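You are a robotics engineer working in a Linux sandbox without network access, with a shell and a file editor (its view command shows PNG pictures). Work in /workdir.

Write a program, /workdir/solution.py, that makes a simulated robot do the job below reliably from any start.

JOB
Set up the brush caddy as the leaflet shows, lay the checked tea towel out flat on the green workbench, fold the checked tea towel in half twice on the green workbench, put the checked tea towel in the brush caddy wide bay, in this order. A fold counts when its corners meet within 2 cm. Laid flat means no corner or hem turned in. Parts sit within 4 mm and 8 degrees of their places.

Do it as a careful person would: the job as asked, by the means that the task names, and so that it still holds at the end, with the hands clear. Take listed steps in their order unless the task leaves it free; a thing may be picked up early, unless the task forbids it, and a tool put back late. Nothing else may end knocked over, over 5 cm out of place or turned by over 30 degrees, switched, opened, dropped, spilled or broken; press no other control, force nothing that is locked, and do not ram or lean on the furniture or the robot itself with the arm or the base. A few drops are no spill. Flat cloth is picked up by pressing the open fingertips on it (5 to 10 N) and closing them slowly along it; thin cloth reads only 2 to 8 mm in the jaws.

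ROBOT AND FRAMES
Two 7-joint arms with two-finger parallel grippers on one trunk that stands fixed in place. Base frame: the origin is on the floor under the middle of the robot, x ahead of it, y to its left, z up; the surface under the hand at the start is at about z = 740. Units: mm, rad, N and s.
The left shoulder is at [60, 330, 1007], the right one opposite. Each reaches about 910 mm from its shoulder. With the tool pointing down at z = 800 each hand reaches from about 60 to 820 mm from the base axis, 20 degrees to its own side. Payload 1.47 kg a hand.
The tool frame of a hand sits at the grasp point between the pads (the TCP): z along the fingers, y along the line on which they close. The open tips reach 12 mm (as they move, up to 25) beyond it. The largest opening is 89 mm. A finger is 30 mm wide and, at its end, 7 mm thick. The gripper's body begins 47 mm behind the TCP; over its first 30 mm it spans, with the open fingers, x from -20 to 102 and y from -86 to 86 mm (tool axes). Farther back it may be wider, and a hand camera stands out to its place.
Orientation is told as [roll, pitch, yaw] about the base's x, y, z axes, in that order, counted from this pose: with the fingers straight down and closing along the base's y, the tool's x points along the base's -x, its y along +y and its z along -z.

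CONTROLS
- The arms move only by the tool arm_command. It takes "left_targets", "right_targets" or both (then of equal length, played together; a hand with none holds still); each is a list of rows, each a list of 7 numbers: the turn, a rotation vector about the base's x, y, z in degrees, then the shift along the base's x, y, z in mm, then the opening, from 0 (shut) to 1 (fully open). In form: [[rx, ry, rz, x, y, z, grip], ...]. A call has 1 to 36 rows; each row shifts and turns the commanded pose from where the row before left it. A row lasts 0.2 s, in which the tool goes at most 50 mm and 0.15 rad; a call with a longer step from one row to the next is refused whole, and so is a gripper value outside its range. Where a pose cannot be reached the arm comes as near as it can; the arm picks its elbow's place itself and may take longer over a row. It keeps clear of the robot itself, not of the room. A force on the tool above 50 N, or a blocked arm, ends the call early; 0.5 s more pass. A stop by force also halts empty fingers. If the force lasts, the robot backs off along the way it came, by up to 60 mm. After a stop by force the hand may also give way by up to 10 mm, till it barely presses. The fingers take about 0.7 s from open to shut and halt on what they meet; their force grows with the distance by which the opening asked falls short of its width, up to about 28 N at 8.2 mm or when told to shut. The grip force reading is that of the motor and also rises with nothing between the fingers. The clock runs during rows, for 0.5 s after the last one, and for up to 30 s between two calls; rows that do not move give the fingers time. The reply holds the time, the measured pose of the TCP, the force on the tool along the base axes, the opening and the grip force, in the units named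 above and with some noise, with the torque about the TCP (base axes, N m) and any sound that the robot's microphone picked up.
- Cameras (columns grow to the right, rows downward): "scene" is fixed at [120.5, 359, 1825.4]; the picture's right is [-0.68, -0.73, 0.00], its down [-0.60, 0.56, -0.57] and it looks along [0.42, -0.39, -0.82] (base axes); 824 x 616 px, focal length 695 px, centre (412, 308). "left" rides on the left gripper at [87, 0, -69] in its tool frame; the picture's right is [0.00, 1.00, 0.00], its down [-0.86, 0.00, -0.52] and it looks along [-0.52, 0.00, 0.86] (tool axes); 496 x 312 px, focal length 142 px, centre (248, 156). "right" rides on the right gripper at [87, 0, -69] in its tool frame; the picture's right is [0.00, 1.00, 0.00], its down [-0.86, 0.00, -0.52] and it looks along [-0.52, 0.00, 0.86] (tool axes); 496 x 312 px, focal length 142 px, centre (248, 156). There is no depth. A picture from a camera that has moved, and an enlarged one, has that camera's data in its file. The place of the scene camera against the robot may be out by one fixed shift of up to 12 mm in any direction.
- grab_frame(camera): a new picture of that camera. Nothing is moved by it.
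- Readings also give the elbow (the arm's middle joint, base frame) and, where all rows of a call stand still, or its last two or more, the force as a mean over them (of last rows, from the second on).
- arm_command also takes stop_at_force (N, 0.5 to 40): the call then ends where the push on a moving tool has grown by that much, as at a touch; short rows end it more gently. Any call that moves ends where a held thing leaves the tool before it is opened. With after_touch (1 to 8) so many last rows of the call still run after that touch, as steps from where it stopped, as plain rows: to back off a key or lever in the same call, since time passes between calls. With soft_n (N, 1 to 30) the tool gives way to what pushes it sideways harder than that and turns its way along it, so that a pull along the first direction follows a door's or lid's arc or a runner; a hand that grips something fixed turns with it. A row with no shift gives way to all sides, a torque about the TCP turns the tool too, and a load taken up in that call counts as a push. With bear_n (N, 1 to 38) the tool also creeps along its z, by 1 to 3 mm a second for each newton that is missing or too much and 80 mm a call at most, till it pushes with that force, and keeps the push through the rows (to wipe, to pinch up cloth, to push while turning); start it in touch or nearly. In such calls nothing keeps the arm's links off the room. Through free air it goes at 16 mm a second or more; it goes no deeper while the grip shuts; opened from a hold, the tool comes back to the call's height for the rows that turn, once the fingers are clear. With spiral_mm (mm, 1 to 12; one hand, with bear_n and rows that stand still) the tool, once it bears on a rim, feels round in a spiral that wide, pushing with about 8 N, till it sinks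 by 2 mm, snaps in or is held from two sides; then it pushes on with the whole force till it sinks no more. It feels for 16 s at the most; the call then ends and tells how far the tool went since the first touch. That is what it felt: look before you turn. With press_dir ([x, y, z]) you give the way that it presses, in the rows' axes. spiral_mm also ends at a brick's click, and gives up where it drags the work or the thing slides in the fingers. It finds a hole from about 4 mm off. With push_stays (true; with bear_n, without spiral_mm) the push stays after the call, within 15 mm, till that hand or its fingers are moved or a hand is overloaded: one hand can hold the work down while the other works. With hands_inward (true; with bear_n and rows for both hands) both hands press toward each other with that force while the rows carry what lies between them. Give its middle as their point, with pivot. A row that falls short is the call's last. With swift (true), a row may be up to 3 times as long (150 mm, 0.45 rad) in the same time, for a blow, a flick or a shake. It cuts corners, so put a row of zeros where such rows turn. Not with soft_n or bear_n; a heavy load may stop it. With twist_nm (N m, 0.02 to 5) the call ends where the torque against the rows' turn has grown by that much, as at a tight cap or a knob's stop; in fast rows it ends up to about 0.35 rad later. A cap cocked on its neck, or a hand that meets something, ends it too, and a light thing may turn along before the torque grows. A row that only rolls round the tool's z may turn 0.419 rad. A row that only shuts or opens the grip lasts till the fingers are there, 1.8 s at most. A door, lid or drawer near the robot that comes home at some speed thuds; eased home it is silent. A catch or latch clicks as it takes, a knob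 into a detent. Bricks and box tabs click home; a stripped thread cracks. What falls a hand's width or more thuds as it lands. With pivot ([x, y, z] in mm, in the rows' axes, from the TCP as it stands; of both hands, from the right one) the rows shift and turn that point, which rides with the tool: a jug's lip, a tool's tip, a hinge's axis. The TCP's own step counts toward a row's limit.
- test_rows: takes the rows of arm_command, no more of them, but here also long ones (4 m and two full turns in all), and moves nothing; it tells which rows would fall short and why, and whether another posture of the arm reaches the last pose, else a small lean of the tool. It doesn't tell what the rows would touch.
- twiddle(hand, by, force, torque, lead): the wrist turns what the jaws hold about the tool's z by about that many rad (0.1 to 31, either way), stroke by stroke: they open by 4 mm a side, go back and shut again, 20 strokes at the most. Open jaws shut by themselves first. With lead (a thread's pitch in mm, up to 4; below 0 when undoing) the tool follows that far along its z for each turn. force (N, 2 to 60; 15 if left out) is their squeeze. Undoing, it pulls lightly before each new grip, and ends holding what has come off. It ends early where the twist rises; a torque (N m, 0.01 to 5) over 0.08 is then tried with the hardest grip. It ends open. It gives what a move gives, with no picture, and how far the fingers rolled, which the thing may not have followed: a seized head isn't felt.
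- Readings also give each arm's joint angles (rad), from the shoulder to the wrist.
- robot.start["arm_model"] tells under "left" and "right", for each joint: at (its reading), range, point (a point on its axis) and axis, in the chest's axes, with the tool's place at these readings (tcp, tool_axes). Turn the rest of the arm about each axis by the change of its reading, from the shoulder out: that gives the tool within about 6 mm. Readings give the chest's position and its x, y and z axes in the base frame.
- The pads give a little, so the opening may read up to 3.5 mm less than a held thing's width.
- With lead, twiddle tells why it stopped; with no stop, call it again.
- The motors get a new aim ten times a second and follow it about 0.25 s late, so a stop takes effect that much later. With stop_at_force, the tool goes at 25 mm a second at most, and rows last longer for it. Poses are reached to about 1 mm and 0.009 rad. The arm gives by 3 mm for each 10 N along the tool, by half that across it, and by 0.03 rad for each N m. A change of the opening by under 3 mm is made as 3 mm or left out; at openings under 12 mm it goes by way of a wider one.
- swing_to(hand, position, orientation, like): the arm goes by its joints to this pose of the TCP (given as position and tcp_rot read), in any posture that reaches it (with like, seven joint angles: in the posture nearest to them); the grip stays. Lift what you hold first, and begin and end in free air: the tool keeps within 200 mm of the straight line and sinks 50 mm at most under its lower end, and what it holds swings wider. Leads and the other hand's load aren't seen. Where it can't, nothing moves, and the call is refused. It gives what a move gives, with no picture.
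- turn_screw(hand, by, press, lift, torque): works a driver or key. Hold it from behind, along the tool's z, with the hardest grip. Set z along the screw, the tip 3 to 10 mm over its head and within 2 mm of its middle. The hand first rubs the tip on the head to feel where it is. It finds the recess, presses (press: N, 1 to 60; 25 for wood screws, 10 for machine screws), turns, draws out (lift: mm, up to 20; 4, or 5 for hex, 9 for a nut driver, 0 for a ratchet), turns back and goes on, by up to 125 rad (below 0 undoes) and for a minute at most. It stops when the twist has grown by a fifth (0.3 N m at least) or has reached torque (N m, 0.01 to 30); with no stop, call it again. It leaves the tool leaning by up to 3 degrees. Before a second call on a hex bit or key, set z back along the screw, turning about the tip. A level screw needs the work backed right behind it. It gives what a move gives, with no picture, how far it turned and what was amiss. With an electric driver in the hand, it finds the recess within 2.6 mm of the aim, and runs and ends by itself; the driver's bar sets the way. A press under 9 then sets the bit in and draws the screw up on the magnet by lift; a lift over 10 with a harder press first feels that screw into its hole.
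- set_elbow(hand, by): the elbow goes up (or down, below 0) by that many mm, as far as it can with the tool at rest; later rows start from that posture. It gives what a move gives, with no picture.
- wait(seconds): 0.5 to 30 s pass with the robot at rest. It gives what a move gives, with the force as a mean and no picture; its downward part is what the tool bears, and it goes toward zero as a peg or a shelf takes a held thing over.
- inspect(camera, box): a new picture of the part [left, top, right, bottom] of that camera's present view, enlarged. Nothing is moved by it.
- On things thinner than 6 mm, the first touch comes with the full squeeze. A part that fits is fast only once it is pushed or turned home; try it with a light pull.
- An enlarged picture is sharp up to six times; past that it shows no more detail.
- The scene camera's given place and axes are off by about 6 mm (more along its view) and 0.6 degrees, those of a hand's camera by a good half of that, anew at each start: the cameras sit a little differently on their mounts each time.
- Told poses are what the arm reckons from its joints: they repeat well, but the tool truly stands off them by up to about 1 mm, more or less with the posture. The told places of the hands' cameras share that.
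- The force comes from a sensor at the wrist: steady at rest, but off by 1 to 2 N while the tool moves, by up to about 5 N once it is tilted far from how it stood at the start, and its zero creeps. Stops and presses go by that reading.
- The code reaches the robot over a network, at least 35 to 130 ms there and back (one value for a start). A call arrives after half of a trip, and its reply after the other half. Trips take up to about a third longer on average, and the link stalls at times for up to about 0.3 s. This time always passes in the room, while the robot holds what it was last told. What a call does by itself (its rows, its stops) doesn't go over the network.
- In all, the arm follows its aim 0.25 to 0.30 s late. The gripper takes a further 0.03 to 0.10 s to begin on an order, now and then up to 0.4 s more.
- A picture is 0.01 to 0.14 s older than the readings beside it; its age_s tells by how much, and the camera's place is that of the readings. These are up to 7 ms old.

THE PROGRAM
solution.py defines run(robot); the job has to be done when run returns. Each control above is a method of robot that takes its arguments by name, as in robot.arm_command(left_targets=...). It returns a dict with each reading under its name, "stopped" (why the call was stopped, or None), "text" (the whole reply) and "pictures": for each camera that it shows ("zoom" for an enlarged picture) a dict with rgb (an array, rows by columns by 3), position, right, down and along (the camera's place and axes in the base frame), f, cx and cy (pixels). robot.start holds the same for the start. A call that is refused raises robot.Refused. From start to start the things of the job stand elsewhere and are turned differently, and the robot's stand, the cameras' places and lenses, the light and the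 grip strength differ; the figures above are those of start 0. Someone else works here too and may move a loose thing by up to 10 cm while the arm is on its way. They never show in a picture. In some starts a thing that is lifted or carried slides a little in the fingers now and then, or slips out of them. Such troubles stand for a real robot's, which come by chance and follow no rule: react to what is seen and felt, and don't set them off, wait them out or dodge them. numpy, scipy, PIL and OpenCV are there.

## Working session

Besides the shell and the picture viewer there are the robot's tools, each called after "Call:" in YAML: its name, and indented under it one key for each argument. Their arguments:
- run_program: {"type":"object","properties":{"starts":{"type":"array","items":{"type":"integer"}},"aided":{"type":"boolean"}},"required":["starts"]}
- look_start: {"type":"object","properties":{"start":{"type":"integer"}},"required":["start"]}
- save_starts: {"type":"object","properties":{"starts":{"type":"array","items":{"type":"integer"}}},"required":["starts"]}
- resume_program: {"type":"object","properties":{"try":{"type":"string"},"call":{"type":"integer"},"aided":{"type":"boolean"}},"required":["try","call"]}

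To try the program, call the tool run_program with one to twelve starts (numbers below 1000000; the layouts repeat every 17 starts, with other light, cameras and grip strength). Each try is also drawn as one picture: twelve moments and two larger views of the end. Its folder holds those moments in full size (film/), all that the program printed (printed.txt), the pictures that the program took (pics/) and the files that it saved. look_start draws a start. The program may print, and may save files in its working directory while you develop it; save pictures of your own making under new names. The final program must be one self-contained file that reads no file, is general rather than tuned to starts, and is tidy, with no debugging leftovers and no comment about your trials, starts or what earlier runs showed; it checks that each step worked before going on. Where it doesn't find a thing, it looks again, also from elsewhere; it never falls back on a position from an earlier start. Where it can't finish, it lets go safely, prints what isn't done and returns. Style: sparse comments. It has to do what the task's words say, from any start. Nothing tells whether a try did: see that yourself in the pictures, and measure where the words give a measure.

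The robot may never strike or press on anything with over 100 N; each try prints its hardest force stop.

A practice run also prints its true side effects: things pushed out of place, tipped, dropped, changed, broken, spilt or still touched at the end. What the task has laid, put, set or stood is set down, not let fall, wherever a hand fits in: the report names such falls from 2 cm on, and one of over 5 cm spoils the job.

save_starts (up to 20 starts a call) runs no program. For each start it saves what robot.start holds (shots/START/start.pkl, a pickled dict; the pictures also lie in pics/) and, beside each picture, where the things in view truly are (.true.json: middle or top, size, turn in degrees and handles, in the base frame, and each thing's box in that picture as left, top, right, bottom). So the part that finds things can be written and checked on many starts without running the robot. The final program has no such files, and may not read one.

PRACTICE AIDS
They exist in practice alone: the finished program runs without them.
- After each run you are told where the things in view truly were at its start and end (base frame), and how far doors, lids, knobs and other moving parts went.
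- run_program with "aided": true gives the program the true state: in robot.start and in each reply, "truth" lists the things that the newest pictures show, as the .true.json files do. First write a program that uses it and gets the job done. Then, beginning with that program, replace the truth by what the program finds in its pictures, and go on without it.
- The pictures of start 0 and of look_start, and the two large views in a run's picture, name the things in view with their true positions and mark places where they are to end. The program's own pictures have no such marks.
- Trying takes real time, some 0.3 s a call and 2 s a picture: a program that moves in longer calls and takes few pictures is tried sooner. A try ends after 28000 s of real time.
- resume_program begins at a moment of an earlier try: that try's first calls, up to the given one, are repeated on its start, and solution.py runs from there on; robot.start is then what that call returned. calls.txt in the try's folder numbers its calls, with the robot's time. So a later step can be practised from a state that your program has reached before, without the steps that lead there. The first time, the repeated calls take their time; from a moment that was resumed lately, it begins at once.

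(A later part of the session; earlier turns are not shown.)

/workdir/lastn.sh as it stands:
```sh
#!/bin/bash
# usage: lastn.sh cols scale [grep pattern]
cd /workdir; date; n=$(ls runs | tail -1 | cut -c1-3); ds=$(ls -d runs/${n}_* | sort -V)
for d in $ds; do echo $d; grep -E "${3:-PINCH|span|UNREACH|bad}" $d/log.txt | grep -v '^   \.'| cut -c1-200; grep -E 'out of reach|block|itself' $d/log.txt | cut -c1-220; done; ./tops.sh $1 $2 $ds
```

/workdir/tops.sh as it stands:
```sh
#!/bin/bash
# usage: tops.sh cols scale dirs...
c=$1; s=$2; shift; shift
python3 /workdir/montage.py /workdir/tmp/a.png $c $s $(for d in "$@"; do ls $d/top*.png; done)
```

Call:
run_program:
  starts: [0,1,2,3,5,8,12,14]
  aided: true

```text
start 0: the program ran to its end; ended at 90 s after 34 calls; force stops 0; side effects: none; picture: runs/013_start0/film.png
truly, at the start (base frame, mm): brush caddy middle [373.0, -60.0, 760.0], turned -93.0 degrees; caddy handle middle [628.0, -101.0, 791.0], turned -89.0 degrees; red tube middle [538.0, 24.0, 783.0], turned -89.0 degrees; red stencil brush middle [593.0, -25.0, 811.0], turned -89.0 degrees; paste stick middle [549.0, -78.0, 787.0], turned -89.0 degrees; yellow tube middle [539.0, -26.0, 783.0], turned -89.0 degrees; yellow stencil brush middle [591.0, 75.0, 811.0], turned -89.0 degrees; paste stick middle [573.0, -131.0, 787.0], turned -131.0 degrees; blue tube middle [695.0, 72.0, 754.0], turned -91.0 degrees; blue stencil brush middle [592.0, 25.0, 811.0], turned -89.0 degrees; paste stick middle [555.0, -242.0, 752.0], turned -175.0 degrees; checked tea towel middle [547.0, -355.0, 762.0], its own corners [[506.0, -242.0, 741.0], [490.0, -346.0, 741.0], [536.0, -460.0, 741.0], [560.0, -295.0, 748.0]], 20% lying open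; green workbench top [648.0, -298.0, 740.0], turned -90.0 degrees; brush caddy wide bay top [376.0, -5.0, 748.0], turned -93.0 degrees; brush board middle [579.0, -50.0, 758.0], turned -89.0 degrees; small yellow t-shirt middle [519.0, 437.0, 772.0], its own corners (two of the hem, then the upper outer ends) [[428.0, 407.0, 746.0], [515.0, 399.0, 742.0], [593.0, 366.0, 743.0], [487.0, 532.0, 741.0]], the middle of its top edge [608.0, 483.0, 747.0], 23% lying open
truly, at the end (base frame, mm): brush caddy middle [373.0, -60.0, 760.0], turned -93.0 degrees; caddy handle middle [628.0, -101.0, 791.0], turned -89.0 degrees; red tube middle [538.0, 24.0, 783.0], turned -89.0 degrees; red stencil brush middle [593.0, -25.0, 811.0], turned -89.0 degrees; paste stick middle [549.0, -78.0, 787.0], turned -89.0 degrees; yellow tube middle [539.0, -26.0, 783.0], turned -89.0 degrees; yellow stencil brush middle [591.0, 75.0, 811.0], turned -89.0 degrees; paste stick middle [573.0, -131.0, 787.0], turned -131.0 degrees; blue tube middle [695.0, 72.0, 754.0], turned -91.0 degrees; blue stencil brush middle [592.0, 25.0, 811.0], turned -89.0 degrees; paste stick middle [555.0, -242.0, 752.0], turned -175.0 degrees; checked tea towel middle [477.0, -659.0, 753.0], its own corners [[582.0, -606.0, 741.0], [489.0, -644.0, 741.0], [272.0, -695.0, 742.0], [444.0, -701.0, 741.0]], 34% lying open; green workbench top [648.0, -298.0, 740.0], turned -90.0 degrees; brush caddy wide bay top [376.0, -5.0, 748.0], turned -93.0 degrees; brush board middle [579.0, -50.0, 758.0], turned -89.0 degrees

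start 1: the program ran to its end; ended at 103 s after 40 calls; force stops 0; side effects: none; picture: runs/013_start1/film.png
truly, at the start (base frame, mm): brush caddy middle [334.0, -55.0, 760.0], turned -93.0 degrees; caddy handle middle [581.0, -160.0, 791.0], turned -90.0 degrees; red tube middle [493.0, -33.0, 783.0], turned -90.0 degrees; red stencil brush middle [547.0, -83.0, 811.0], turned -90.0 degrees; paste stick middle [503.0, -136.0, 787.0], turned -90.0 degrees; yellow tube middle [493.0, -83.0, 783.0], turned -90.0 degrees; yellow stencil brush middle [547.0, 17.0, 811.0], turned -90.0 degrees; paste stick middle [547.0, -209.0, 787.0], turned -32.0 degrees; blue tube middle [627.0, 70.0, 754.0], turned -51.0 degrees; blue stencil brush middle [547.0, -33.0, 811.0], turned -90.0 degrees; paste stick middle [527.0, -301.0, 752.0], turned -179.0 degrees; checked tea towel middle [369.0, -456.0, 766.0], its own corners [[366.0, -346.0, 741.0], [330.0, -458.0, 742.0], [370.0, -567.0, 741.0], [374.0, -387.0, 781.0]], 18% lying open; green workbench top [598.0, -348.0, 740.0], turned -90.0 degrees; brush caddy wide bay top [337.0, 0.0, 748.0], turned -93.0 degrees; small yellow t-shirt middle [469.0, 387.0, 772.0], its own corners (two of the hem, then the upper outer ends) [[378.0, 357.0, 746.0], [465.0, 349.0, 742.0], [543.0, 316.0, 743.0], [437.0, 482.0, 741.0]], the middle of its top edge [558.0, 433.0, 747.0], 23% lying open; brush board middle [533.0, -108.0, 758.0], turned -90.0 degrees
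truly, at the end (base frame, mm): brush caddy middle [334.0, -55.0, 760.0], turned -93.0 degrees; caddy handle middle [581.0, -160.0, 791.0], turned -90.0 degrees; red tube middle [493.0, -33.0, 783.0], turned -90.0 degrees; red stencil brush middle [547.0, -83.0, 811.0], turned -90.0 degrees; paste stick middle [503.0, -136.0, 787.0], turned -90.0 degrees; yellow tube middle [493.0, -83.0, 783.0], turned -90.0 degrees; yellow stencil brush middle [547.0, 17.0, 811.0], turned -90.0 degrees; paste stick middle [547.0, -209.0, 787.0], turned -32.0 degrees; blue tube middle [627.0, 70.0, 754.0], turned -51.0 degrees; blue stencil brush middle [547.0, -33.0, 811.0], turned -90.0 degrees; paste stick middle [527.0, -301.0, 752.0], turned -179.0 degrees; checked tea towel middle [403.0, -656.0, 753.0], its own corners [[488.0, -685.0, 741.0], [467.0, -694.0, 741.0], [221.0, -689.0, 751.0], [367.0, -606.0, 745.0]], 36% lying open; green workbench top [598.0, -348.0, 740.0], turned -90.0 degrees; brush caddy wide bay top [337.0, 0.0, 748.0], turned -93.0 degrees; brush board middle [533.0, -108.0, 758.0], turned -90.0 degrees; small yellow t-shirt middle [469.0, 387.0, 772.0], its own corners (two of the hem, then the upper outer ends) [[378.0, 357.0, 746.0], [465.0, 349.0, 742.0], [543.0, 316.0, 743.0], [437.0, 482.0, 741.0]], the middle of its top edge [558.0, 433.0, 747.0], 23% lying open

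start 2: the program ran to its end; ended at 93 s after 40 calls; force stops 0; side effects: tea towel is still touched; picture: runs/013_start2/film.png
truly, at the start (base frame, mm): brush caddy middle [332.0, -84.0, 760.0], turned -94.0 degrees; caddy handle middle [583.0, -126.0, 791.0], turned -88.0 degrees; red tube middle [491.0, -3.0, 783.0], turned -88.0 degrees; red stencil brush middle [546.0, -51.0, 811.0], turned -88.0 degrees; paste stick middle [515.0, -102.0, 787.0], turned -134.0 degrees; yellow tube middle [492.0, -53.0, 783.0], turned -88.0 degrees; yellow stencil brush middle [543.0, 49.0, 811.0], turned -88.0 degrees; paste stick middle [506.0, -157.0, 787.0], turned -88.0 degrees; blue tube middle [647.0, 35.0, 754.0], turned -89.0 degrees; blue stencil brush middle [545.0, -1.0, 811.0], turned -88.0 degrees; paste stick middle [473.0, -315.0, 781.0], turned -117.0 degrees; checked tea towel middle [397.0, -476.0, 761.0], its own corners [[375.0, -360.0, 741.0], [356.0, -478.0, 741.0], [386.0, -593.0, 741.0], [409.0, -405.0, 761.0]], 20% lying open; green workbench top [598.0, -348.0, 740.0], turned -90.0 degrees; brush caddy wide bay top [336.0, -29.0, 748.0], turned -94.0 degrees; caddy leaflet middle [734.0, -432.0, 873.0], turned -86.0 degrees; brush board middle [533.0, -76.0, 758.0], turned -88.0 degrees
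truly, at the end (base frame, mm): brush caddy middle [332.0, -84.0, 760.0], turned -94.0 degrees; caddy handle middle [583.0, -126.0, 791.0], turned -88.0 degrees; red tube middle [491.0, -3.0, 783.0], turned -88.0 degrees; red stencil brush middle [546.0, -51.0, 811.0], turned -88.0 degrees; paste stick middle [515.0, -102.0, 787.0], turned -134.0 degrees; yellow tube middle [492.0, -53.0, 783.0], turned -88.0 degrees; yellow stencil brush middle [543.0, 49.0, 811.0], turned -88.0 degrees; paste stick middle [506.0, -157.0, 787.0], turned -88.0 degrees; blue tube middle [647.0, 35.0, 754.0], turned -89.0 degrees; blue stencil brush middle [545.0, -1.0, 811.0], turned -88.0 degrees; paste stick middle [473.0, -315.0, 781.0], turned -117.0 degrees; checked tea towel middle [240.0, -319.0, 745.0], its own corners [[367.0, -338.0, 741.0], [294.0, -268.0, 741.0], [181.0, -318.0, 627.0], [285.0, -362.0, 743.0]], 24% lying open; green workbench top [598.0, -348.0, 740.0], turned -90.0 degrees; brush caddy wide bay top [336.0, -29.0, 748.0], turned -94.0 degrees; brush board middle [533.0, -76.0, 758.0], turned -88.0 degrees; small yellow t-shirt middle [469.0, 387.0, 772.0], its own corners (two of the hem, then the upper outer ends) [[378.0, 357.0, 746.0], [465.0, 349.0, 742.0], [543.0, 316.0, 743.0], [437.0, 482.0, 741.0]], the middle of its top edge [558.0, 433.0, 747.0], 23% lying open

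start 3: the program ran to its end; ended at 92 s after 37 calls; force stops 2, the hardest at 50 N; side effects: none; picture: runs/013_start3/film.png
truly, at the start (base frame, mm): brush caddy middle [335.0, -114.0, 760.0], turned -89.0 degrees; caddy handle middle [578.0, -140.0, 791.0], turned -93.0 degrees; red tube middle [496.0, -10.0, 783.0], turned -93.0 degrees; red stencil brush middle [548.0, -62.0, 811.0], turned -93.0 degrees; paste stick middle [597.0, 36.0, 787.0], turned 62.0 degrees; yellow tube middle [494.0, -60.0, 783.0], turned -93.0 degrees; yellow stencil brush middle [552.0, 38.0, 811.0], turned -93.0 degrees; paste stick middle [533.0, -120.0, 787.0], turned 26.0 degrees; blue tube middle [533.0, -229.0, 783.0], turned 145.0 degrees; blue stencil brush middle [550.0, -12.0, 811.0], turned -93.0 degrees; paste stick middle [473.0, -302.0, 781.0], turned 68.0 degrees; checked tea towel middle [395.0, -482.0, 762.0], its own corners [[369.0, -366.0, 741.0], [351.0, -477.0, 741.0], [389.0, -580.0, 741.0], [406.0, -409.0, 747.0]], 18% lying open; green workbench top [598.0, -348.0, 740.0], turned -90.0 degrees; brush caddy wide bay top [334.0, -59.0, 748.0], turned -89.0 degrees; brush board middle [533.0, -86.0, 758.0], turned -93.0 degrees; small yellow t-shirt middle [469.0, 387.0, 772.0], its own corners (two of the hem, then the upper outer ends) [[378.0, 357.0, 746.0], [465.0, 349.0, 742.0], [543.0, 316.0, 743.0], [437.0, 482.0, 741.0]], the middle of its top edge [558.0, 433.0, 747.0], 23% lying open
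truly, at the end (base frame, mm): brush caddy middle [335.0, -114.0, 760.0], turned -89.0 degrees; caddy handle middle [578.0, -140.0, 791.0], turned -93.0 degrees; red tube middle [496.0, -10.0, 783.0], turned -93.0 degrees; red stencil brush middle [548.0, -62.0, 811.0], turned -93.0 degrees; paste stick middle [597.0, 36.0, 787.0], turned 62.0 degrees; yellow tube middle [494.0, -60.0, 783.0], turned -93.0 degrees; yellow stencil brush middle [552.0, 38.0, 811.0], turned -93.0 degrees; paste stick middle [533.0, -120.0, 787.0], turned 26.0 degrees; blue tube middle [533.0, -229.0, 783.0], turned 145.0 degrees; blue stencil brush middle [550.0, -12.0, 811.0], turned -93.0 degrees; paste stick middle [473.0, -302.0, 781.0], turned 68.0 degrees; checked tea towel middle [346.0, -767.0, 753.0], its own corners [[413.0, -724.0, 745.0], [296.0, -790.0, 742.0], [367.0, -756.0, 748.0], [496.0, -775.0, 741.0]], 35% lying open; green workbench top [598.0, -348.0, 740.0], turned -90.0 degrees; brush caddy wide bay top [334.0, -59.0, 748.0], turned -89.0 degrees; brush board middle [533.0, -86.0, 758.0], turned -93.0 degrees; small yellow t-shirt middle [469.0, 387.0, 772.0], its own corners (two of the hem, then the upper outer ends) [[378.0, 357.0, 746.0], [465.0, 349.0, 742.0], [543.0, 316.0, 743.0], [437.0, 482.0, 741.0]], the middle of its top edge [558.0, 433.0, 747.0], 23% lying open

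start 5: the program ran to its end; ended at 89 s after 35 calls; force stops 0; side effects: none; picture: runs/013_start5/film.png
truly, at the start (base frame, mm): brush caddy middle [374.0, -221.0, 760.0], turned -86.0 degrees; caddy handle middle [631.0, -273.0, 791.0], turned -89.0 degrees; red tube middle [646.0, -4.0, 754.0], turned 152.0 degrees; red stencil brush middle [596.0, -197.0, 811.0], turned -89.0 degrees; paste stick middle [552.0, -250.0, 787.0], turned -89.0 degrees; yellow tube middle [542.0, -197.0, 783.0], turned -89.0 degrees; yellow stencil brush middle [595.0, -97.0, 811.0], turned -89.0 degrees; paste stick middle [598.0, -298.0, 787.0], turned 150.0 degrees; blue tube middle [541.0, -97.0, 783.0], turned -89.0 degrees; blue stencil brush middle [595.0, -147.0, 811.0], turned -89.0 degrees; paste stick middle [576.0, -416.0, 781.0], turned 14.0 degrees; checked tea towel middle [465.0, -587.0, 763.0], its own corners [[423.0, -468.0, 741.0], [415.0, -575.0, 741.0], [473.0, -690.0, 741.0], [453.0, -535.0, 774.0]], 19% lying open; green workbench top [648.0, -448.0, 740.0], turned -90.0 degrees; brush caddy wide bay top [371.0, -167.0, 748.0], turned -86.0 degrees; brush board middle [582.0, -222.0, 758.0], turned -89.0 degrees; caddy leaflet middle [825.0, -377.0, 873.0], turned -98.0 degrees
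truly, at the end (base frame, mm): brush caddy middle [374.0, -221.0, 760.0], turned -86.0 degrees; caddy handle middle [631.0, -273.0, 791.0], turned -89.0 degrees; red tube middle [646.0, -4.0, 754.0], turned 152.0 degrees; red stencil brush middle [596.0, -197.0, 811.0], turned -89.0 degrees; paste stick middle [552.0, -250.0, 787.0], turned -89.0 degrees; yellow tube middle [542.0, -197.0, 783.0], turned -89.0 degrees; yellow stencil brush middle [595.0, -97.0, 811.0], turned -89.0 degrees; paste stick middle [598.0, -298.0, 787.0], turned 150.0 degrees; blue tube middle [541.0, -97.0, 783.0], turned -89.0 degrees; blue stencil brush middle [595.0, -147.0, 811.0], turned -89.0 degrees; paste stick middle [576.0, -416.0, 781.0], turned 14.0 degrees; checked tea towel middle [353.0, -805.0, 756.0], its own corners [[388.0, -756.0, 741.0], [323.0, -822.0, 741.0], [252.0, -891.0, 741.0], [337.0, -761.0, 742.0]], 25% lying open; green workbench top [648.0, -448.0, 740.0], turned -90.0 degrees; brush caddy wide bay top [371.0, -167.0, 748.0], turned -86.0 degrees; small yellow t-shirt middle [519.0, 287.0, 772.0], its own corners (two of the hem, then the upper outer ends) [[428.0, 257.0, 746.0], [515.0, 248.0, 742.0], [594.0, 216.0, 743.0], [487.0, 382.0, 741.0]], the middle of its top edge [608.0, 333.0, 747.0], 23% lying open

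start 8: the program ran to its end; ended at 82 s after 35 calls; force stops 0; side effects: none; picture: runs/013_start8/film.png
truly, at the start (base frame, mm): brush caddy middle [382.0, -82.0, 760.0], turned -86.0 degrees; caddy handle middle [631.0, -110.0, 791.0], turned -90.0 degrees; red tube middle [543.0, 17.0, 783.0], turned -90.0 degrees; red stencil brush middle [597.0, -33.0, 811.0], turned -90.0 degrees; paste stick middle [589.0, -85.0, 787.0], turned 156.0 degrees; yellow tube middle [543.0, -33.0, 783.0], turned -90.0 degrees; yellow stencil brush middle [597.0, 67.0, 811.0], turned -90.0 degrees; paste stick middle [553.0, -138.0, 787.0], turned -90.0 degrees; blue tube middle [703.0, 74.0, 754.0], turned -96.0 degrees; blue stencil brush middle [597.0, 17.0, 811.0], turned -90.0 degrees; paste stick middle [567.0, -261.0, 781.0], turned 5.0 degrees; checked tea towel middle [468.0, -439.0, 761.0], its own corners [[432.0, -319.0, 741.0], [421.0, -436.0, 741.0], [453.0, -550.0, 741.0], [480.0, -382.0, 742.0]], 20% lying open; green workbench top [648.0, -298.0, 740.0], turned -90.0 degrees; brush caddy wide bay top [379.0, -27.0, 748.0], turned -86.0 degrees; small yellow t-shirt middle [519.0, 437.0, 772.0], its own corners (two of the hem, then the upper outer ends) [[428.0, 407.0, 746.0], [515.0, 399.0, 742.0], [593.0, 366.0, 743.0], [487.0, 532.0, 741.0]], the middle of its top edge [608.0, 483.0, 747.0], 23% lying open; brush board middle [583.0, -58.0, 758.0], turned -90.0 degrees
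truly, at the end (base frame, mm): brush caddy middle [382.0, -82.0, 760.0], turned -86.0 degrees; caddy handle middle [631.0, -110.0, 791.0], turned -90.0 degrees; red tube middle [543.0, 17.0, 783.0], turned -90.0 degrees; red stencil brush middle [597.0, -33.0, 811.0], turned -90.0 degrees; paste stick middle [589.0, -85.0, 787.0], turned 156.0 degrees; yellow tube middle [543.0, -33.0, 783.0], turned -90.0 degrees; yellow stencil brush middle [597.0, 67.0, 811.0], turned -90.0 degrees; paste stick middle [553.0, -138.0, 787.0], turned -90.0 degrees; blue tube middle [703.0, 74.0, 754.0], turned -96.0 degrees; blue stencil brush middle [597.0, 17.0, 811.0], turned -90.0 degrees; paste stick middle [567.0, -261.0, 781.0], turned 5.0 degrees; checked tea towel middle [355.0, -372.0, 756.0], its own corners [[386.0, -271.0, 741.0], [329.0, -352.0, 741.0], [301.0, -480.0, 741.0], [385.0, -318.0, 753.0]], 21% lying open; green workbench top [648.0, -298.0, 740.0], turned -90.0 degrees; brush caddy wide bay top [379.0, -27.0, 748.0], turned -86.0 degrees; brush board middle [583.0, -58.0, 758.0], turned -90.0 degrees

start 12: the program ran to its end; ended at 87 s after 35 calls; force stops 0; side effects: none; picture: runs/013_start12/film.png
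truly, at the start (base frame, mm): brush caddy middle [326.0, 20.0, 760.0], turned -90.0 degrees; caddy handle middle [574.0, -73.0, 791.0], turned -89.0 degrees; red tube middle [522.0, -38.0, 783.0], turned 165.0 degrees; red stencil brush middle [539.0, 3.0, 811.0], turned -89.0 degrees; paste stick middle [516.0, -97.0, 787.0], turned 75.0 degrees; yellow tube middle [577.0, 118.0, 783.0], turned 94.0 degrees; yellow stencil brush middle [538.0, 103.0, 811.0], turned -89.0 degrees; paste stick middle [539.0, -162.0, 787.0], turned 27.0 degrees; blue tube middle [514.0, 183.0, 754.0], turned 177.0 degrees; blue stencil brush middle [538.0, 53.0, 811.0], turned -89.0 degrees; paste stick middle [450.0, -208.0, 781.0], turned -74.0 degrees; checked tea towel middle [430.0, -387.0, 764.0], its own corners [[405.0, -275.0, 741.0], [386.0, -383.0, 741.0], [425.0, -487.0, 741.0], [416.0, -331.0, 779.0]], 18% lying open; green workbench top [598.0, -248.0, 740.0], turned -90.0 degrees; brush caddy wide bay top [326.0, 75.0, 748.0], turned -90.0 degrees; small yellow t-shirt middle [469.0, 487.0, 772.0], its own corners (two of the hem, then the upper outer ends) [[378.0, 457.0, 746.0], [465.0, 448.0, 742.0], [544.0, 416.0, 743.0], [437.0, 582.0, 741.0]], the middle of its top edge [558.0, 533.0, 747.0], 23% lying open; brush board middle [525.0, -22.0, 758.0], turned -89.0 degrees
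truly, at the end (base frame, mm): brush caddy middle [326.0, 20.0, 760.0], turned -90.0 degrees; caddy handle middle [574.0, -73.0, 791.0], turned -89.0 degrees; red tube middle [522.0, -38.0, 783.0], turned 165.0 degrees; red stencil brush middle [539.0, 3.0, 811.0], turned -89.0 degrees; paste stick middle [516.0, -97.0, 787.0], turned 75.0 degrees; yellow tube middle [577.0, 118.0, 783.0], turned 94.0 degrees; yellow stencil brush middle [538.0, 103.0, 811.0], turned -89.0 degrees; paste stick middle [539.0, -162.0, 787.0], turned 27.0 degrees; blue tube middle [514.0, 183.0, 754.0], turned 177.0 degrees; blue stencil brush middle [538.0, 53.0, 811.0], turned -89.0 degrees; paste stick middle [450.0, -208.0, 781.0], turned -74.0 degrees; checked tea towel middle [247.0, -232.0, 757.0], its own corners [[334.0, -148.0, 758.0], [250.0, -196.0, 741.0], [181.0, -325.0, 736.0], [281.0, -186.0, 768.0]], 17% lying open; green workbench top [598.0, -248.0, 740.0], turned -90.0 degrees; brush caddy wide bay top [326.0, 75.0, 748.0], turned -90.0 degrees; brush board middle [525.0, -22.0, 758.0], turned -89.0 degrees

start 14: the program ran to its end; ended at 83 s after 34 calls; force stops 0; side effects: none; picture: runs/013_start14/film.png
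truly, at the start (base frame, mm): brush caddy middle [431.0, -206.0, 760.0], turned -87.0 degrees; caddy handle middle [689.0, -199.0, 791.0], turned -91.0 degrees; red tube middle [603.0, -70.0, 783.0], turned -91.0 degrees; red stencil brush middle [656.0, -121.0, 811.0], turned -91.0 degrees; paste stick middle [651.0, -292.0, 787.0], turned -180.0 degrees; yellow tube middle [602.0, -120.0, 783.0], turned -91.0 degrees; yellow stencil brush middle [658.0, -21.0, 811.0], turned -91.0 degrees; paste stick middle [610.0, -225.0, 787.0], turned -91.0 degrees; blue tube middle [604.0, -20.0, 783.0], turned -91.0 degrees; blue stencil brush middle [657.0, -71.0, 811.0], turned -91.0 degrees; paste stick middle [610.0, -337.0, 752.0], turned -175.0 degrees; checked tea towel middle [594.0, -505.0, 760.0], its own corners [[564.0, -395.0, 741.0], [547.0, -505.0, 741.0], [591.0, -603.0, 741.0], [581.0, -440.0, 764.0]], 19% lying open; green workbench top [698.0, -398.0, 740.0], turned -90.0 degrees; brush caddy wide bay top [428.0, -151.0, 748.0], turned -87.0 degrees; small yellow t-shirt middle [569.0, 337.0, 772.0], its own corners (two of the hem, then the upper outer ends) [[478.0, 307.0, 746.0], [565.0, 299.0, 742.0], [643.0, 266.0, 743.0], [537.0, 432.0, 741.0]], the middle of its top edge [658.0, 383.0, 747.0], 23% lying open; brush board middle [642.0, -146.0, 758.0], turned -91.0 degrees
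truly, at the end (base frame, mm): brush caddy middle [431.0, -206.0, 760.0], turned -87.0 degrees; caddy handle middle [689.0, -199.0, 791.0], turned -91.0 degrees; red tube middle [603.0, -70.0, 783.0], turned -91.0 degrees; red stencil brush middle [656.0, -121.0, 811.0], turned -91.0 degrees; paste stick middle [651.0, -292.0, 787.0], turned -180.0 degrees; yellow tube middle [602.0, -120.0, 783.0], turned -91.0 degrees; yellow stencil brush middle [658.0, -21.0, 811.0], turned -91.0 degrees; paste stick middle [610.0, -225.0, 787.0], turned -91.0 degrees; blue tube middle [604.0, -20.0, 783.0], turned -91.0 degrees; blue stencil brush middle [657.0, -71.0, 811.0], turned -91.0 degrees; paste stick middle [610.0, -337.0, 752.0], turned -175.0 degrees; checked tea towel middle [372.0, -455.0, 755.0], its own corners [[453.0, -381.0, 741.0], [366.0, -427.0, 742.0], [285.0, -521.0, 741.0], [438.0, -416.0, 746.0]], 21% lying open; green workbench top [698.0, -398.0, 740.0], turned -90.0 degrees; brush caddy wide bay top [428.0, -151.0, 748.0], turned -87.0 degrees
```

```bash
cd /workdir; ./lastn.sh 6 0.48
```

```text
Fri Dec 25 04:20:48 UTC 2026
runs/013_start0
PINCH [503.8, -348.2] 171.03 7.9 770.3
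PINCH [281.3, -365.1] 44.2 4.8 768.9
PINCH left [315.4, -276.7] 0.0 [315.5, -248.2, 897.6]
span 415.1
   . 47.7 rt119 l 6 [315.7, -247.9, 947.8] y135 F [0.0, 0.4, -0.3] g 43.9 0.0  left hand out of reach, approached as far as the arm can: row 2 (row 2: the arm would meet the other arm; short by 17.0 mm and 0.0 rad)
   . 70.8 rt198 l 8 [401.4, -276.7, 1103.8] y103 F [0.0, -0.1, -0.4] g 0.0 22.0 {'swift': True} left hand out of reach, approached as far as the arm can: row 1 (row 1: the arm is stretched; short by 93.0 mm and 0.0 rad)
   . 70.8 rt198 r 8 [377.0, -683.2, 1199.3] y80 F [0.5, -0.2, 0.4] g 2.4 11.7 {'swift': True} left hand out of reach, approached as far as the arm can: row 1 (row 1: the arm is stretched; short by 93.0 mm and 0.0 rad)
runs/013_start1
PINCH [344.0, -457.3] 2.94 8.0 775.0
PINCH [232.2, -241.6] 102.06 2.0 766.9
PINCH left [246.0, -325.2] 44.4 [271.1, -172.4, 1008.3]
span 420.0
   . 53.8 rt152 r 25 [231.9, -241.8, 781.1] y102 F [-0.2, -0.3, -0.2] g 44.0 0.0  right hand out of reach, approached as far as the arm can: row 25 (row 25: the arm would meet the robot's body; short by 4.0 mm and 0.0 ra
   . 62.1 rt181 l 9 [271.0, -157.5, 1023.5] y128 F [-0.5, 0.1, -0.2] g 44.4 0.0  left hand out of reach, approached as far as the arm can: row 7 (row 7: the arm would meet the other arm; short by 27.0 mm and 0.035 rad)
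   . 62.9 rt185 l 8 [268.6, -172.6, 1012.3] y128 F [-0.2, 0.4, -0.6] g 44.4 0.1  left hand out of reach, approached as far as the arm can: row 1 (row 1: the arm would meet the other arm; short by 24.0 mm and 0.017 rad)
   . 64.5 rt191 l 1 [268.4, -173.5, 1012.2] y128 F [-0.4, 0.4, -0.2] g 44.4 0.0 {'stop_at_force': 2.5} left hand out of reach, approached as far as the arm can: row 1 (row 1: the arm would meet the other arm; short by 26
   . 67.7 rt203 l 9 [271.1, -172.4, 1008.3] y129 F [-0.3, 0.6, -1.6] g 44.4 0.1 {'bear_n': 7, 'press_dir': [0, 0, -1]} left hand out of reach, approached as far as the arm can: row 2 (row 2: the arm would meet the robot'
   . 68.3 rt205 l 5 [271.8, -172.2, 1009.0] y129 F [-0.3, 0.0, -0.6] g 0.0 19.7  left hand out of reach, approached as far as the arm can: row 1 (row 1: the arm would meet the other arm; short by 24.0 mm and 0.017 rad) |
   . 68.3 rt205 r 5 [233.4, -241.6, 767.2] y102 F [-0.5, 0.0, 1.7] g 2.0 25.2  left hand out of reach, approached as far as the arm can: row 1 (row 1: the arm would meet the other arm; short by 24.0 mm and 0.017 rad) | r
   . 87.4 rt273 l 8 [333.3, -274.8, 1139.5] y100 F [-0.4, 0.3, -0.6] g 0.0 19.6 {'swift': True} left hand out of reach, approached as far as the arm can: row 1 (row 1: the arm is stretched; short by 60.0 mm and 0.0 rad) 
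   . 87.4 rt273 r 8 [332.0, -683.9, 1199.8] y-100 F [-0.4, -0.9, -0.5] g 1.6 24.9 {'swift': True} left hand out of reach, approached as far as the arm can: row 1 (row 1: the arm is stretched; short by 60.0 mm and 0.0 rad
runs/013_start2
PINCH [370.0, -477.3] 2.79 6.9 772.9
PINCH [204.1, -264.1] 135.0 0.0 793.9
PINCH left [280.9, -283.1] 44.1 [288.3, -180.8, 1004.4]
span 420.7
   . 48.7 rt132 r 21 [204.9, -262.4, 808.3] y135 F [0.3, -0.4, 0.3] g 44.1 0.0  right hand out of reach, approached as far as the arm can: row 21 (row 21: joint 2, 4 at its end (1 is at the shoulder); short by 32.0 mm an
   . 49.7 rt134 r 1 [207.1, -261.6, 799.4] y135 F [-0.1, -0.5, 0.4] g 44.1 0.0 {'stop_at_force': 2.5} right hand out of reach, approached as far as the arm can: row 1 (row 1: joint 2, 4 at its end (1 is at the shoulder);
   . 53.3 rt138 r 9 [208.8, -261.4, 793.9] y135 F [0.1, -0.2, 0.3] g 0.0 19.7 {'bear_n': 7} right hand out of reach, approached as far as the arm can: row 9 (row 9: joint 2, 4 at its end (1 is at the shoulder); short by 
   . 55.4 rt141 l 8 [288.9, -173.3, 1012.4] y131 F [0.3, 0.0, -0.1] g 44.1 0.0  left hand out of reach, approached as far as the arm can: row 7 (row 7: the arm would meet the other arm; short by 11.0 mm and 0.017 rad)
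   . 56.2 rt142 l 7 [288.6, -180.4, 1004.3] y131 F [0.0, 0.0, -0.3] g 44.1 0.1  left hand out of reach, approached as far as the arm can: row 1 (row 1: the arm would meet the other arm; short by 28.0 mm and 0.017 rad)
   . 57.0 rt143 l 1 [288.3, -180.8, 1004.3] y131 F [0.1, 0.0, -0.2] g 44.1 0.0 {'stop_at_force': 2.5} left hand out of reach, approached as far as the arm can: row 1 (row 1: the arm would meet the other arm; short by 26.
   . 57.8 rt144 l 9 [288.3, -180.8, 1004.4] y131 F [0.0, -0.1, -0.3] g 44.1 0.0 {'bear_n': 7, 'press_dir': [0, 0, -1]} left hand out of reach, approached as far as the arm can: row 1 (row 1: the arm would meet the robot'
   . 58.6 rt146 l 4 [287.7, -183.4, 1002.5] y131 F [-0.2, 0.3, -0.3] g 0.0 16.4  left hand out of reach, approached as far as the arm can: row 1 (row 1: the arm would meet the other arm; short by 25.0 mm and 0.017 rad)
   . 58.6 rt146 r 4 [205.9, -262.1, 831.6] y135 F [0.2, -0.1, 0.3] g 0.0 20.0  left hand out of reach, approached as far as the arm can: row 1 (row 1: the arm would meet the other arm; short by 25.0 mm and 0.017 rad)
   . 76.6 rt168 l 8 [331.8, -303.1, 1154.4] y100 F [0.4, 0.3, -0.6] g 0.0 16.1 {'swift': True} left hand out of reach, approached as far as the arm can: row 1 (row 1: the arm is stretched; short by 46.0 mm and 0.0 rad)
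   . 76.6 rt168 r 8 [332.6, -712.5, 1199.6] y-100 F [0.1, -0.4, 0.1] g 0.0 20.1 {'swift': True} left hand out of reach, approached as far as the arm can: row 1 (row 1: the arm is stretched; short by 46.0 mm and 0.0 rad)
runs/013_start3
PINCH [364.9, -478.6] 173.52 9.9 773.0
PINCH [306.3, -484.0] 161.77 8.3 769.1
PINCH left [328.8, -432.3] 0.0 [332.8, -419.9, 913.3]
span 420.8
   . 71.5 rt206 l 8 [331.9, -334.8, 1144.8] y90 F [0.1, 0.0, -0.1] g 0.0 0.1 {'swift': True} left hand out of reach, approached as far as the arm can: row 1 (row 1: the arm is stretched; short by 53.0 mm and 0.0 rad) | s
   . 71.5 rt206 r 8 [332.7, -742.8, 1200.2] y90 F [0.4, -0.5, -0.7] g 3.2 21.0 {'swift': True} left hand out of reach, approached as far as the arm can: row 1 (row 1: the arm is stretched; short by 53.0 mm and 0.0 rad) |
runs/013_start5
PINCH [428.6, -578.3] 166.5 4.8 769.5
PINCH [471.6, -677.1] 96.86 2.8 766.3
UNREACHABLE [430.4, -581.0, 766.0]
PINCH left [430.4, -581.0] 0.0 [425.4, -486.3, 950.4]
span 420.5
   . 47.2 rt99 l 15 [425.2, -485.8, 1005.6] y133 F [0.2, 0.1, -0.2] g 44.4 0.0  left hand out of reach, approached as far as the arm can: row 15 (row 15: the arm is stretched; short by 36.0 mm and 0.052 rad)
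   . 48.2 rt103 l 7 [425.3, -486.2, 1003.4] y133 F [0.0, -0.3, -0.3] g 44.4 0.0  left hand out of reach, approached as far as the arm can: row 1 (row 1: the arm is stretched; short by 34.0 mm and 0.017 rad)
   . 54.3 rt126 l 5 [425.8, -487.6, 950.2] y134 F [0.2, -0.1, -0.2] g 0.0 22.5  left hand out of reach, approached as far as the arm can: row 1 (row 1: the arm is stretched; short by 17.0 mm and 0.017 rad)
   . 54.3 rt126 r 5 [470.7, -677.4, 798.3] y97 F [0.0, 0.3, -0.3] g 2.8 27.9  left hand out of reach, approached as far as the arm can: row 1 (row 1: the arm is stretched; short by 17.0 mm and 0.017 rad)
   . 70.2 rt179 l 8 [381.5, -440.9, 1155.9] y100 F [0.1, 0.0, -0.3] g 0.0 23.5 {'swift': True} left hand out of reach, approached as far as the arm can: row 1 (row 1: the arm is stretched; short by 45.0 mm and 0.0 rad) |
   . 70.2 rt179 r 8 [382.6, -849.3, 1127.7] y80 F [-0.1, 0.7, -0.6] g 2.8 27.9 {'swift': True} left hand out of reach, approached as far as the arm can: row 1 (row 1: the arm is stretched; short by 45.0 mm and 0.0 rad) |
   . 71.7 rt185 l 3 [441.0, -440.8, 1079.3] y100 F [0.1, 0.0, -0.5] g 0.0 22.5  right hand out of reach, approached as far as the arm can: row 3 (row 3: the arm is stretched; short by 17.0 mm and 0.0 rad)
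   . 71.7 rt185 r 3 [427.8, -848.6, 1089.4] y80 F [-0.6, 0.2, -0.3] g 2.8 27.5  right hand out of reach, approached as far as the arm can: row 3 (row 3: the arm is stretched; short by 17.0 mm and 0.0 rad)
   . 75.2 rt197 l 16 [285.9, -440.8, 914.7] y112 F [0.3, 0.0, -0.6] g 0.0 22.7  left hand out of reach, approached as far as the arm can: row 9 (row 9: the arm would meet the other arm; short by 6.0 mm and 0.017 rad)
   . 75.2 rt197 r 16 [280.8, -849.5, 910.5] y68 F [0.2, 0.5, 0.2] g 2.8 27.6  left hand out of reach, approached as far as the arm can: row 9 (row 9: the arm would meet the other arm; short by 6.0 mm and 0.017 rad)
runs/013_start8
PINCH [435.0, -436.9] 176.35 1.6 769.8
PINCH [322.1, -444.0] 162.16 0.0 768.0
PINCH left [344.2, -345.5] 43.9 [343.8, -316.9, 945.6]
span 419.4
   . 42.0 rt98 l 6 [343.1, -317.0, 947.0] y60 F [0.1, -0.2, -0.1] g 43.9 0.1  left hand out of reach, approached as far as the arm can: row 2 (row 2: the arm would meet the other arm; short by 17.0 mm and 0.0 rad)
   . 42.9 rt102 l 1 [343.5, -316.8, 947.5] y60 F [-0.1, -0.1, 0.1] g 43.9 0.1 {'stop_at_force': 2.5} left hand out of reach, approached as far as the arm can: row 1 (row 1: the arm would meet the other arm; short by 26.0
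   . 44.9 rt111 l 9 [343.8, -316.9, 945.6] y60 F [0.2, 0.2, 0.1] g 43.9 0.1 {'bear_n': 7, 'press_dir': [0, 0, -1]} left hand out of reach, approached as far as the arm can: row 1 (row 1: the arm would meet the robot's bo
   . 46.3 rt118 l 5 [343.8, -316.7, 945.8] y60 F [-0.1, 0.1, 0.2] g 0.0 17.1  left hand out of reach, approached as far as the arm can: row 1 (row 1: the arm would meet the other arm; short by 6.0 mm and 0.0 rad) | right
   . 46.3 rt118 r 5 [321.5, -443.6, 768.3] y162 F [0.2, 0.7, 3.3] g 0.0 13.0  left hand out of reach, approached as far as the arm can: row 1 (row 1: the arm would meet the other arm; short by 6.0 mm and 0.0 rad) | right
   . 63.1 rt155 l 8 [382.7, -302.4, 1148.6] y90 F [0.3, -0.4, 0.2] g 0.0 17.4 {'swift': True} left hand out of reach, approached as far as the arm can: row 1 (row 1: the arm is stretched; short by 51.0 mm and 0.0 rad)
   . 63.1 rt155 r 8 [383.1, -710.7, 1199.6] y90 F [0.0, -0.1, -0.5] g 0.0 12.8 {'swift': True} left hand out of reach, approached as far as the arm can: row 1 (row 1: the arm is stretched; short by 51.0 mm and 0.0 rad)
   . 65.5 rt159 l 6 [588.7, -301.5, 1079.6] y90 F [0.0, -0.2, 0.2] g 0.0 17.2  right hand out of reach, approached as far as the arm can: row 6 (row 6: the arm is stretched; short by 20.0 mm and 0.0 rad)
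   . 65.5 rt159 r 6 [569.9, -708.0, 1088.4] y90 F [0.0, 0.1, -0.3] g 0.0 12.5  right hand out of reach, approached as far as the arm can: row 6 (row 6: the arm is stretched; short by 20.0 mm and 0.0 rad)
runs/013_start12
PINCH [399.9, -384.3] 174.81 6.4 772.0
PINCH [202.1, -294.8] 135.36 0.0 821.7
PINCH left [260.0, -213.7] 0.0 [259.9, -160.8, 939.8]
span 419.8
   . 37.3 rt86 r 21 [203.5, -296.0, 829.4] y135 F [0.0, 0.0, 0.1] g 44.1 0.1  right hand out of reach, approached as far as the arm can: row 20 (row 20: joint 2, 4 at its end (1 is at the shoulder); short by 12.0 mm and 
   . 38.9 rt88 r 1 [204.9, -295.0, 827.6] y135 F [-0.2, 0.0, 0.3] g 44.1 0.0 {'stop_at_force': 2.5} right hand out of reach, approached as far as the arm can: row 1 (row 1: joint 2, 4 at its end (1 is at the shoulder); s
   . 42.5 rt92 r 9 [206.3, -295.2, 821.7] y135 F [0.0, 0.0, 0.1] g 0.0 21.7 {'bear_n': 7} right hand out of reach, approached as far as the arm can: row 9 (row 9: joint 2, 4 at its end (1 is at the shoulder); short by 0.
   . 46.7 rt98 l 6 [260.4, -159.8, 988.1] y60 F [0.3, 0.4, 0.2] g 43.5 0.2  left hand out of reach, approached as far as the arm can: row 1 (row 1: the arm would meet the other arm; short by 26.0 mm and 0.0 rad)
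   . 53.4 rt107 l 4 [259.8, -162.4, 939.9] y60 F [-0.2, 0.1, -0.1] g 0.0 23.0  left hand out of reach, approached as far as the arm can: row 1 (row 1: the arm would meet the other arm; short by 12.0 mm and 0.0 rad)
   . 53.4 rt107 r 4 [203.7, -295.0, 853.4] y135 F [0.0, 0.0, 0.1] g 0.0 21.5  left hand out of reach, approached as far as the arm can: row 1 (row 1: the arm would meet the other arm; short by 12.0 mm and 0.0 rad)
   . 69.5 rt131 l 8 [332.4, -198.6, 1167.5] y90 F [-0.4, 0.0, 0.2] g 0.0 22.6 {'swift': True} left hand out of reach, approached as far as the arm can: row 1 (row 1: the arm is stretched; short by 33.0 mm and 0.0 rad)
   . 69.5 rt131 r 8 [332.1, -607.5, 1199.6] y90 F [0.0, -0.1, 0.0] g 0.0 21.6 {'swift': True} left hand out of reach, approached as far as the arm can: row 1 (row 1: the arm is stretched; short by 33.0 mm and 0.0 rad)
runs/013_start14
PINCH [561.0, -505.0] 180.0 2.4 769.4
PINCH [317.1, -488.7] 121.07 0.0 767.1
UNREACHABLE [381.3, -444.0, 766.0]
PINCH left [381.3, -444.0] 0.0 [379.4, -438.4, 861.0]
span 409.6
   . 43.3 rt94 l 6 [381.0, -440.0, 905.2] y60 F [-0.4, 0.1, 0.0] g 44.4 0.0  left hand out of reach, approached as far as the arm can: row 3 (row 3: the arm is stretched; short by 6.0 mm and 0.0 rad)
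   . 49.0 rt115 l 9 [379.4, -438.4, 861.0] y60 F [-0.3, 0.0, 0.3] g 0.0 20.1 {'bear_n': 7, 'press_dir': [0, 0, -1]} left hand out of reach, approached as far as the arm can: row 9 (row 9: the arm is stretched; short by 0
   . 50.3 rt121 l 5 [381.4, -441.4, 923.2] y60 F [-0.3, -0.2, 1.1] g 0.0 20.7  left hand out of reach, approached as far as the arm can: row 4 (row 4: the arm is stretched; short by 10.0 mm and 0.0 rad)
   . 50.3 rt121 r 5 [315.8, -487.8, 910.4] y121 F [0.0, -0.4, 0.1] g 0.0 15.9  left hand out of reach, approached as far as the arm can: row 4 (row 4: the arm is stretched; short by 10.0 mm and 0.0 rad)
   . 63.6 rt139 r 11 [432.1, -835.6, 1099.3] y90 F [-0.1, -0.4, 0.4] g 0.0 15.5 {'stop_at_force': 3} right hand out of reach, approached as far as the arm can: row 11 (row 11: the arm is stretched; short by 11.0 mm and 0
   . 66.0 rt143 l 8 [431.8, -425.4, 1144.3] y90 F [-0.1, 0.5, 0.6] g 0.0 20.7 {'swift': True} left hand out of reach, approached as far as the arm can: row 1 (row 1: the arm is stretched; short by 55.0 mm and 0.0 rad) | 
   . 66.0 rt143 r 8 [431.2, -822.7, 1117.8] y90 F [-0.2, -0.4, 0.1] g 0.0 15.8 {'swift': True} left hand out of reach, approached as far as the arm can: row 1 (row 1: the arm is stretched; short by 55.0 mm and 0.0 rad) |
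   . 71.7 rt153 l 16 [279.1, -426.7, 878.8] y105 F [-2.8, -1.2, -1.4] g 0.0 20.6  left hand out of reach, approached as far as the arm can: row 12 (row 12: the arm would meet the other arm; short by 11.0 mm and 0.017 rad
   . 71.7 rt153 r 16 [280.4, -825.0, 880.6] y90 F [-1.6, -0.6, -0.9] g 0.0 15.8  left hand out of reach, approached as far as the arm can: row 12 (row 12: the arm would meet the other arm; short by 11.0 mm and 0.017 rad)
```

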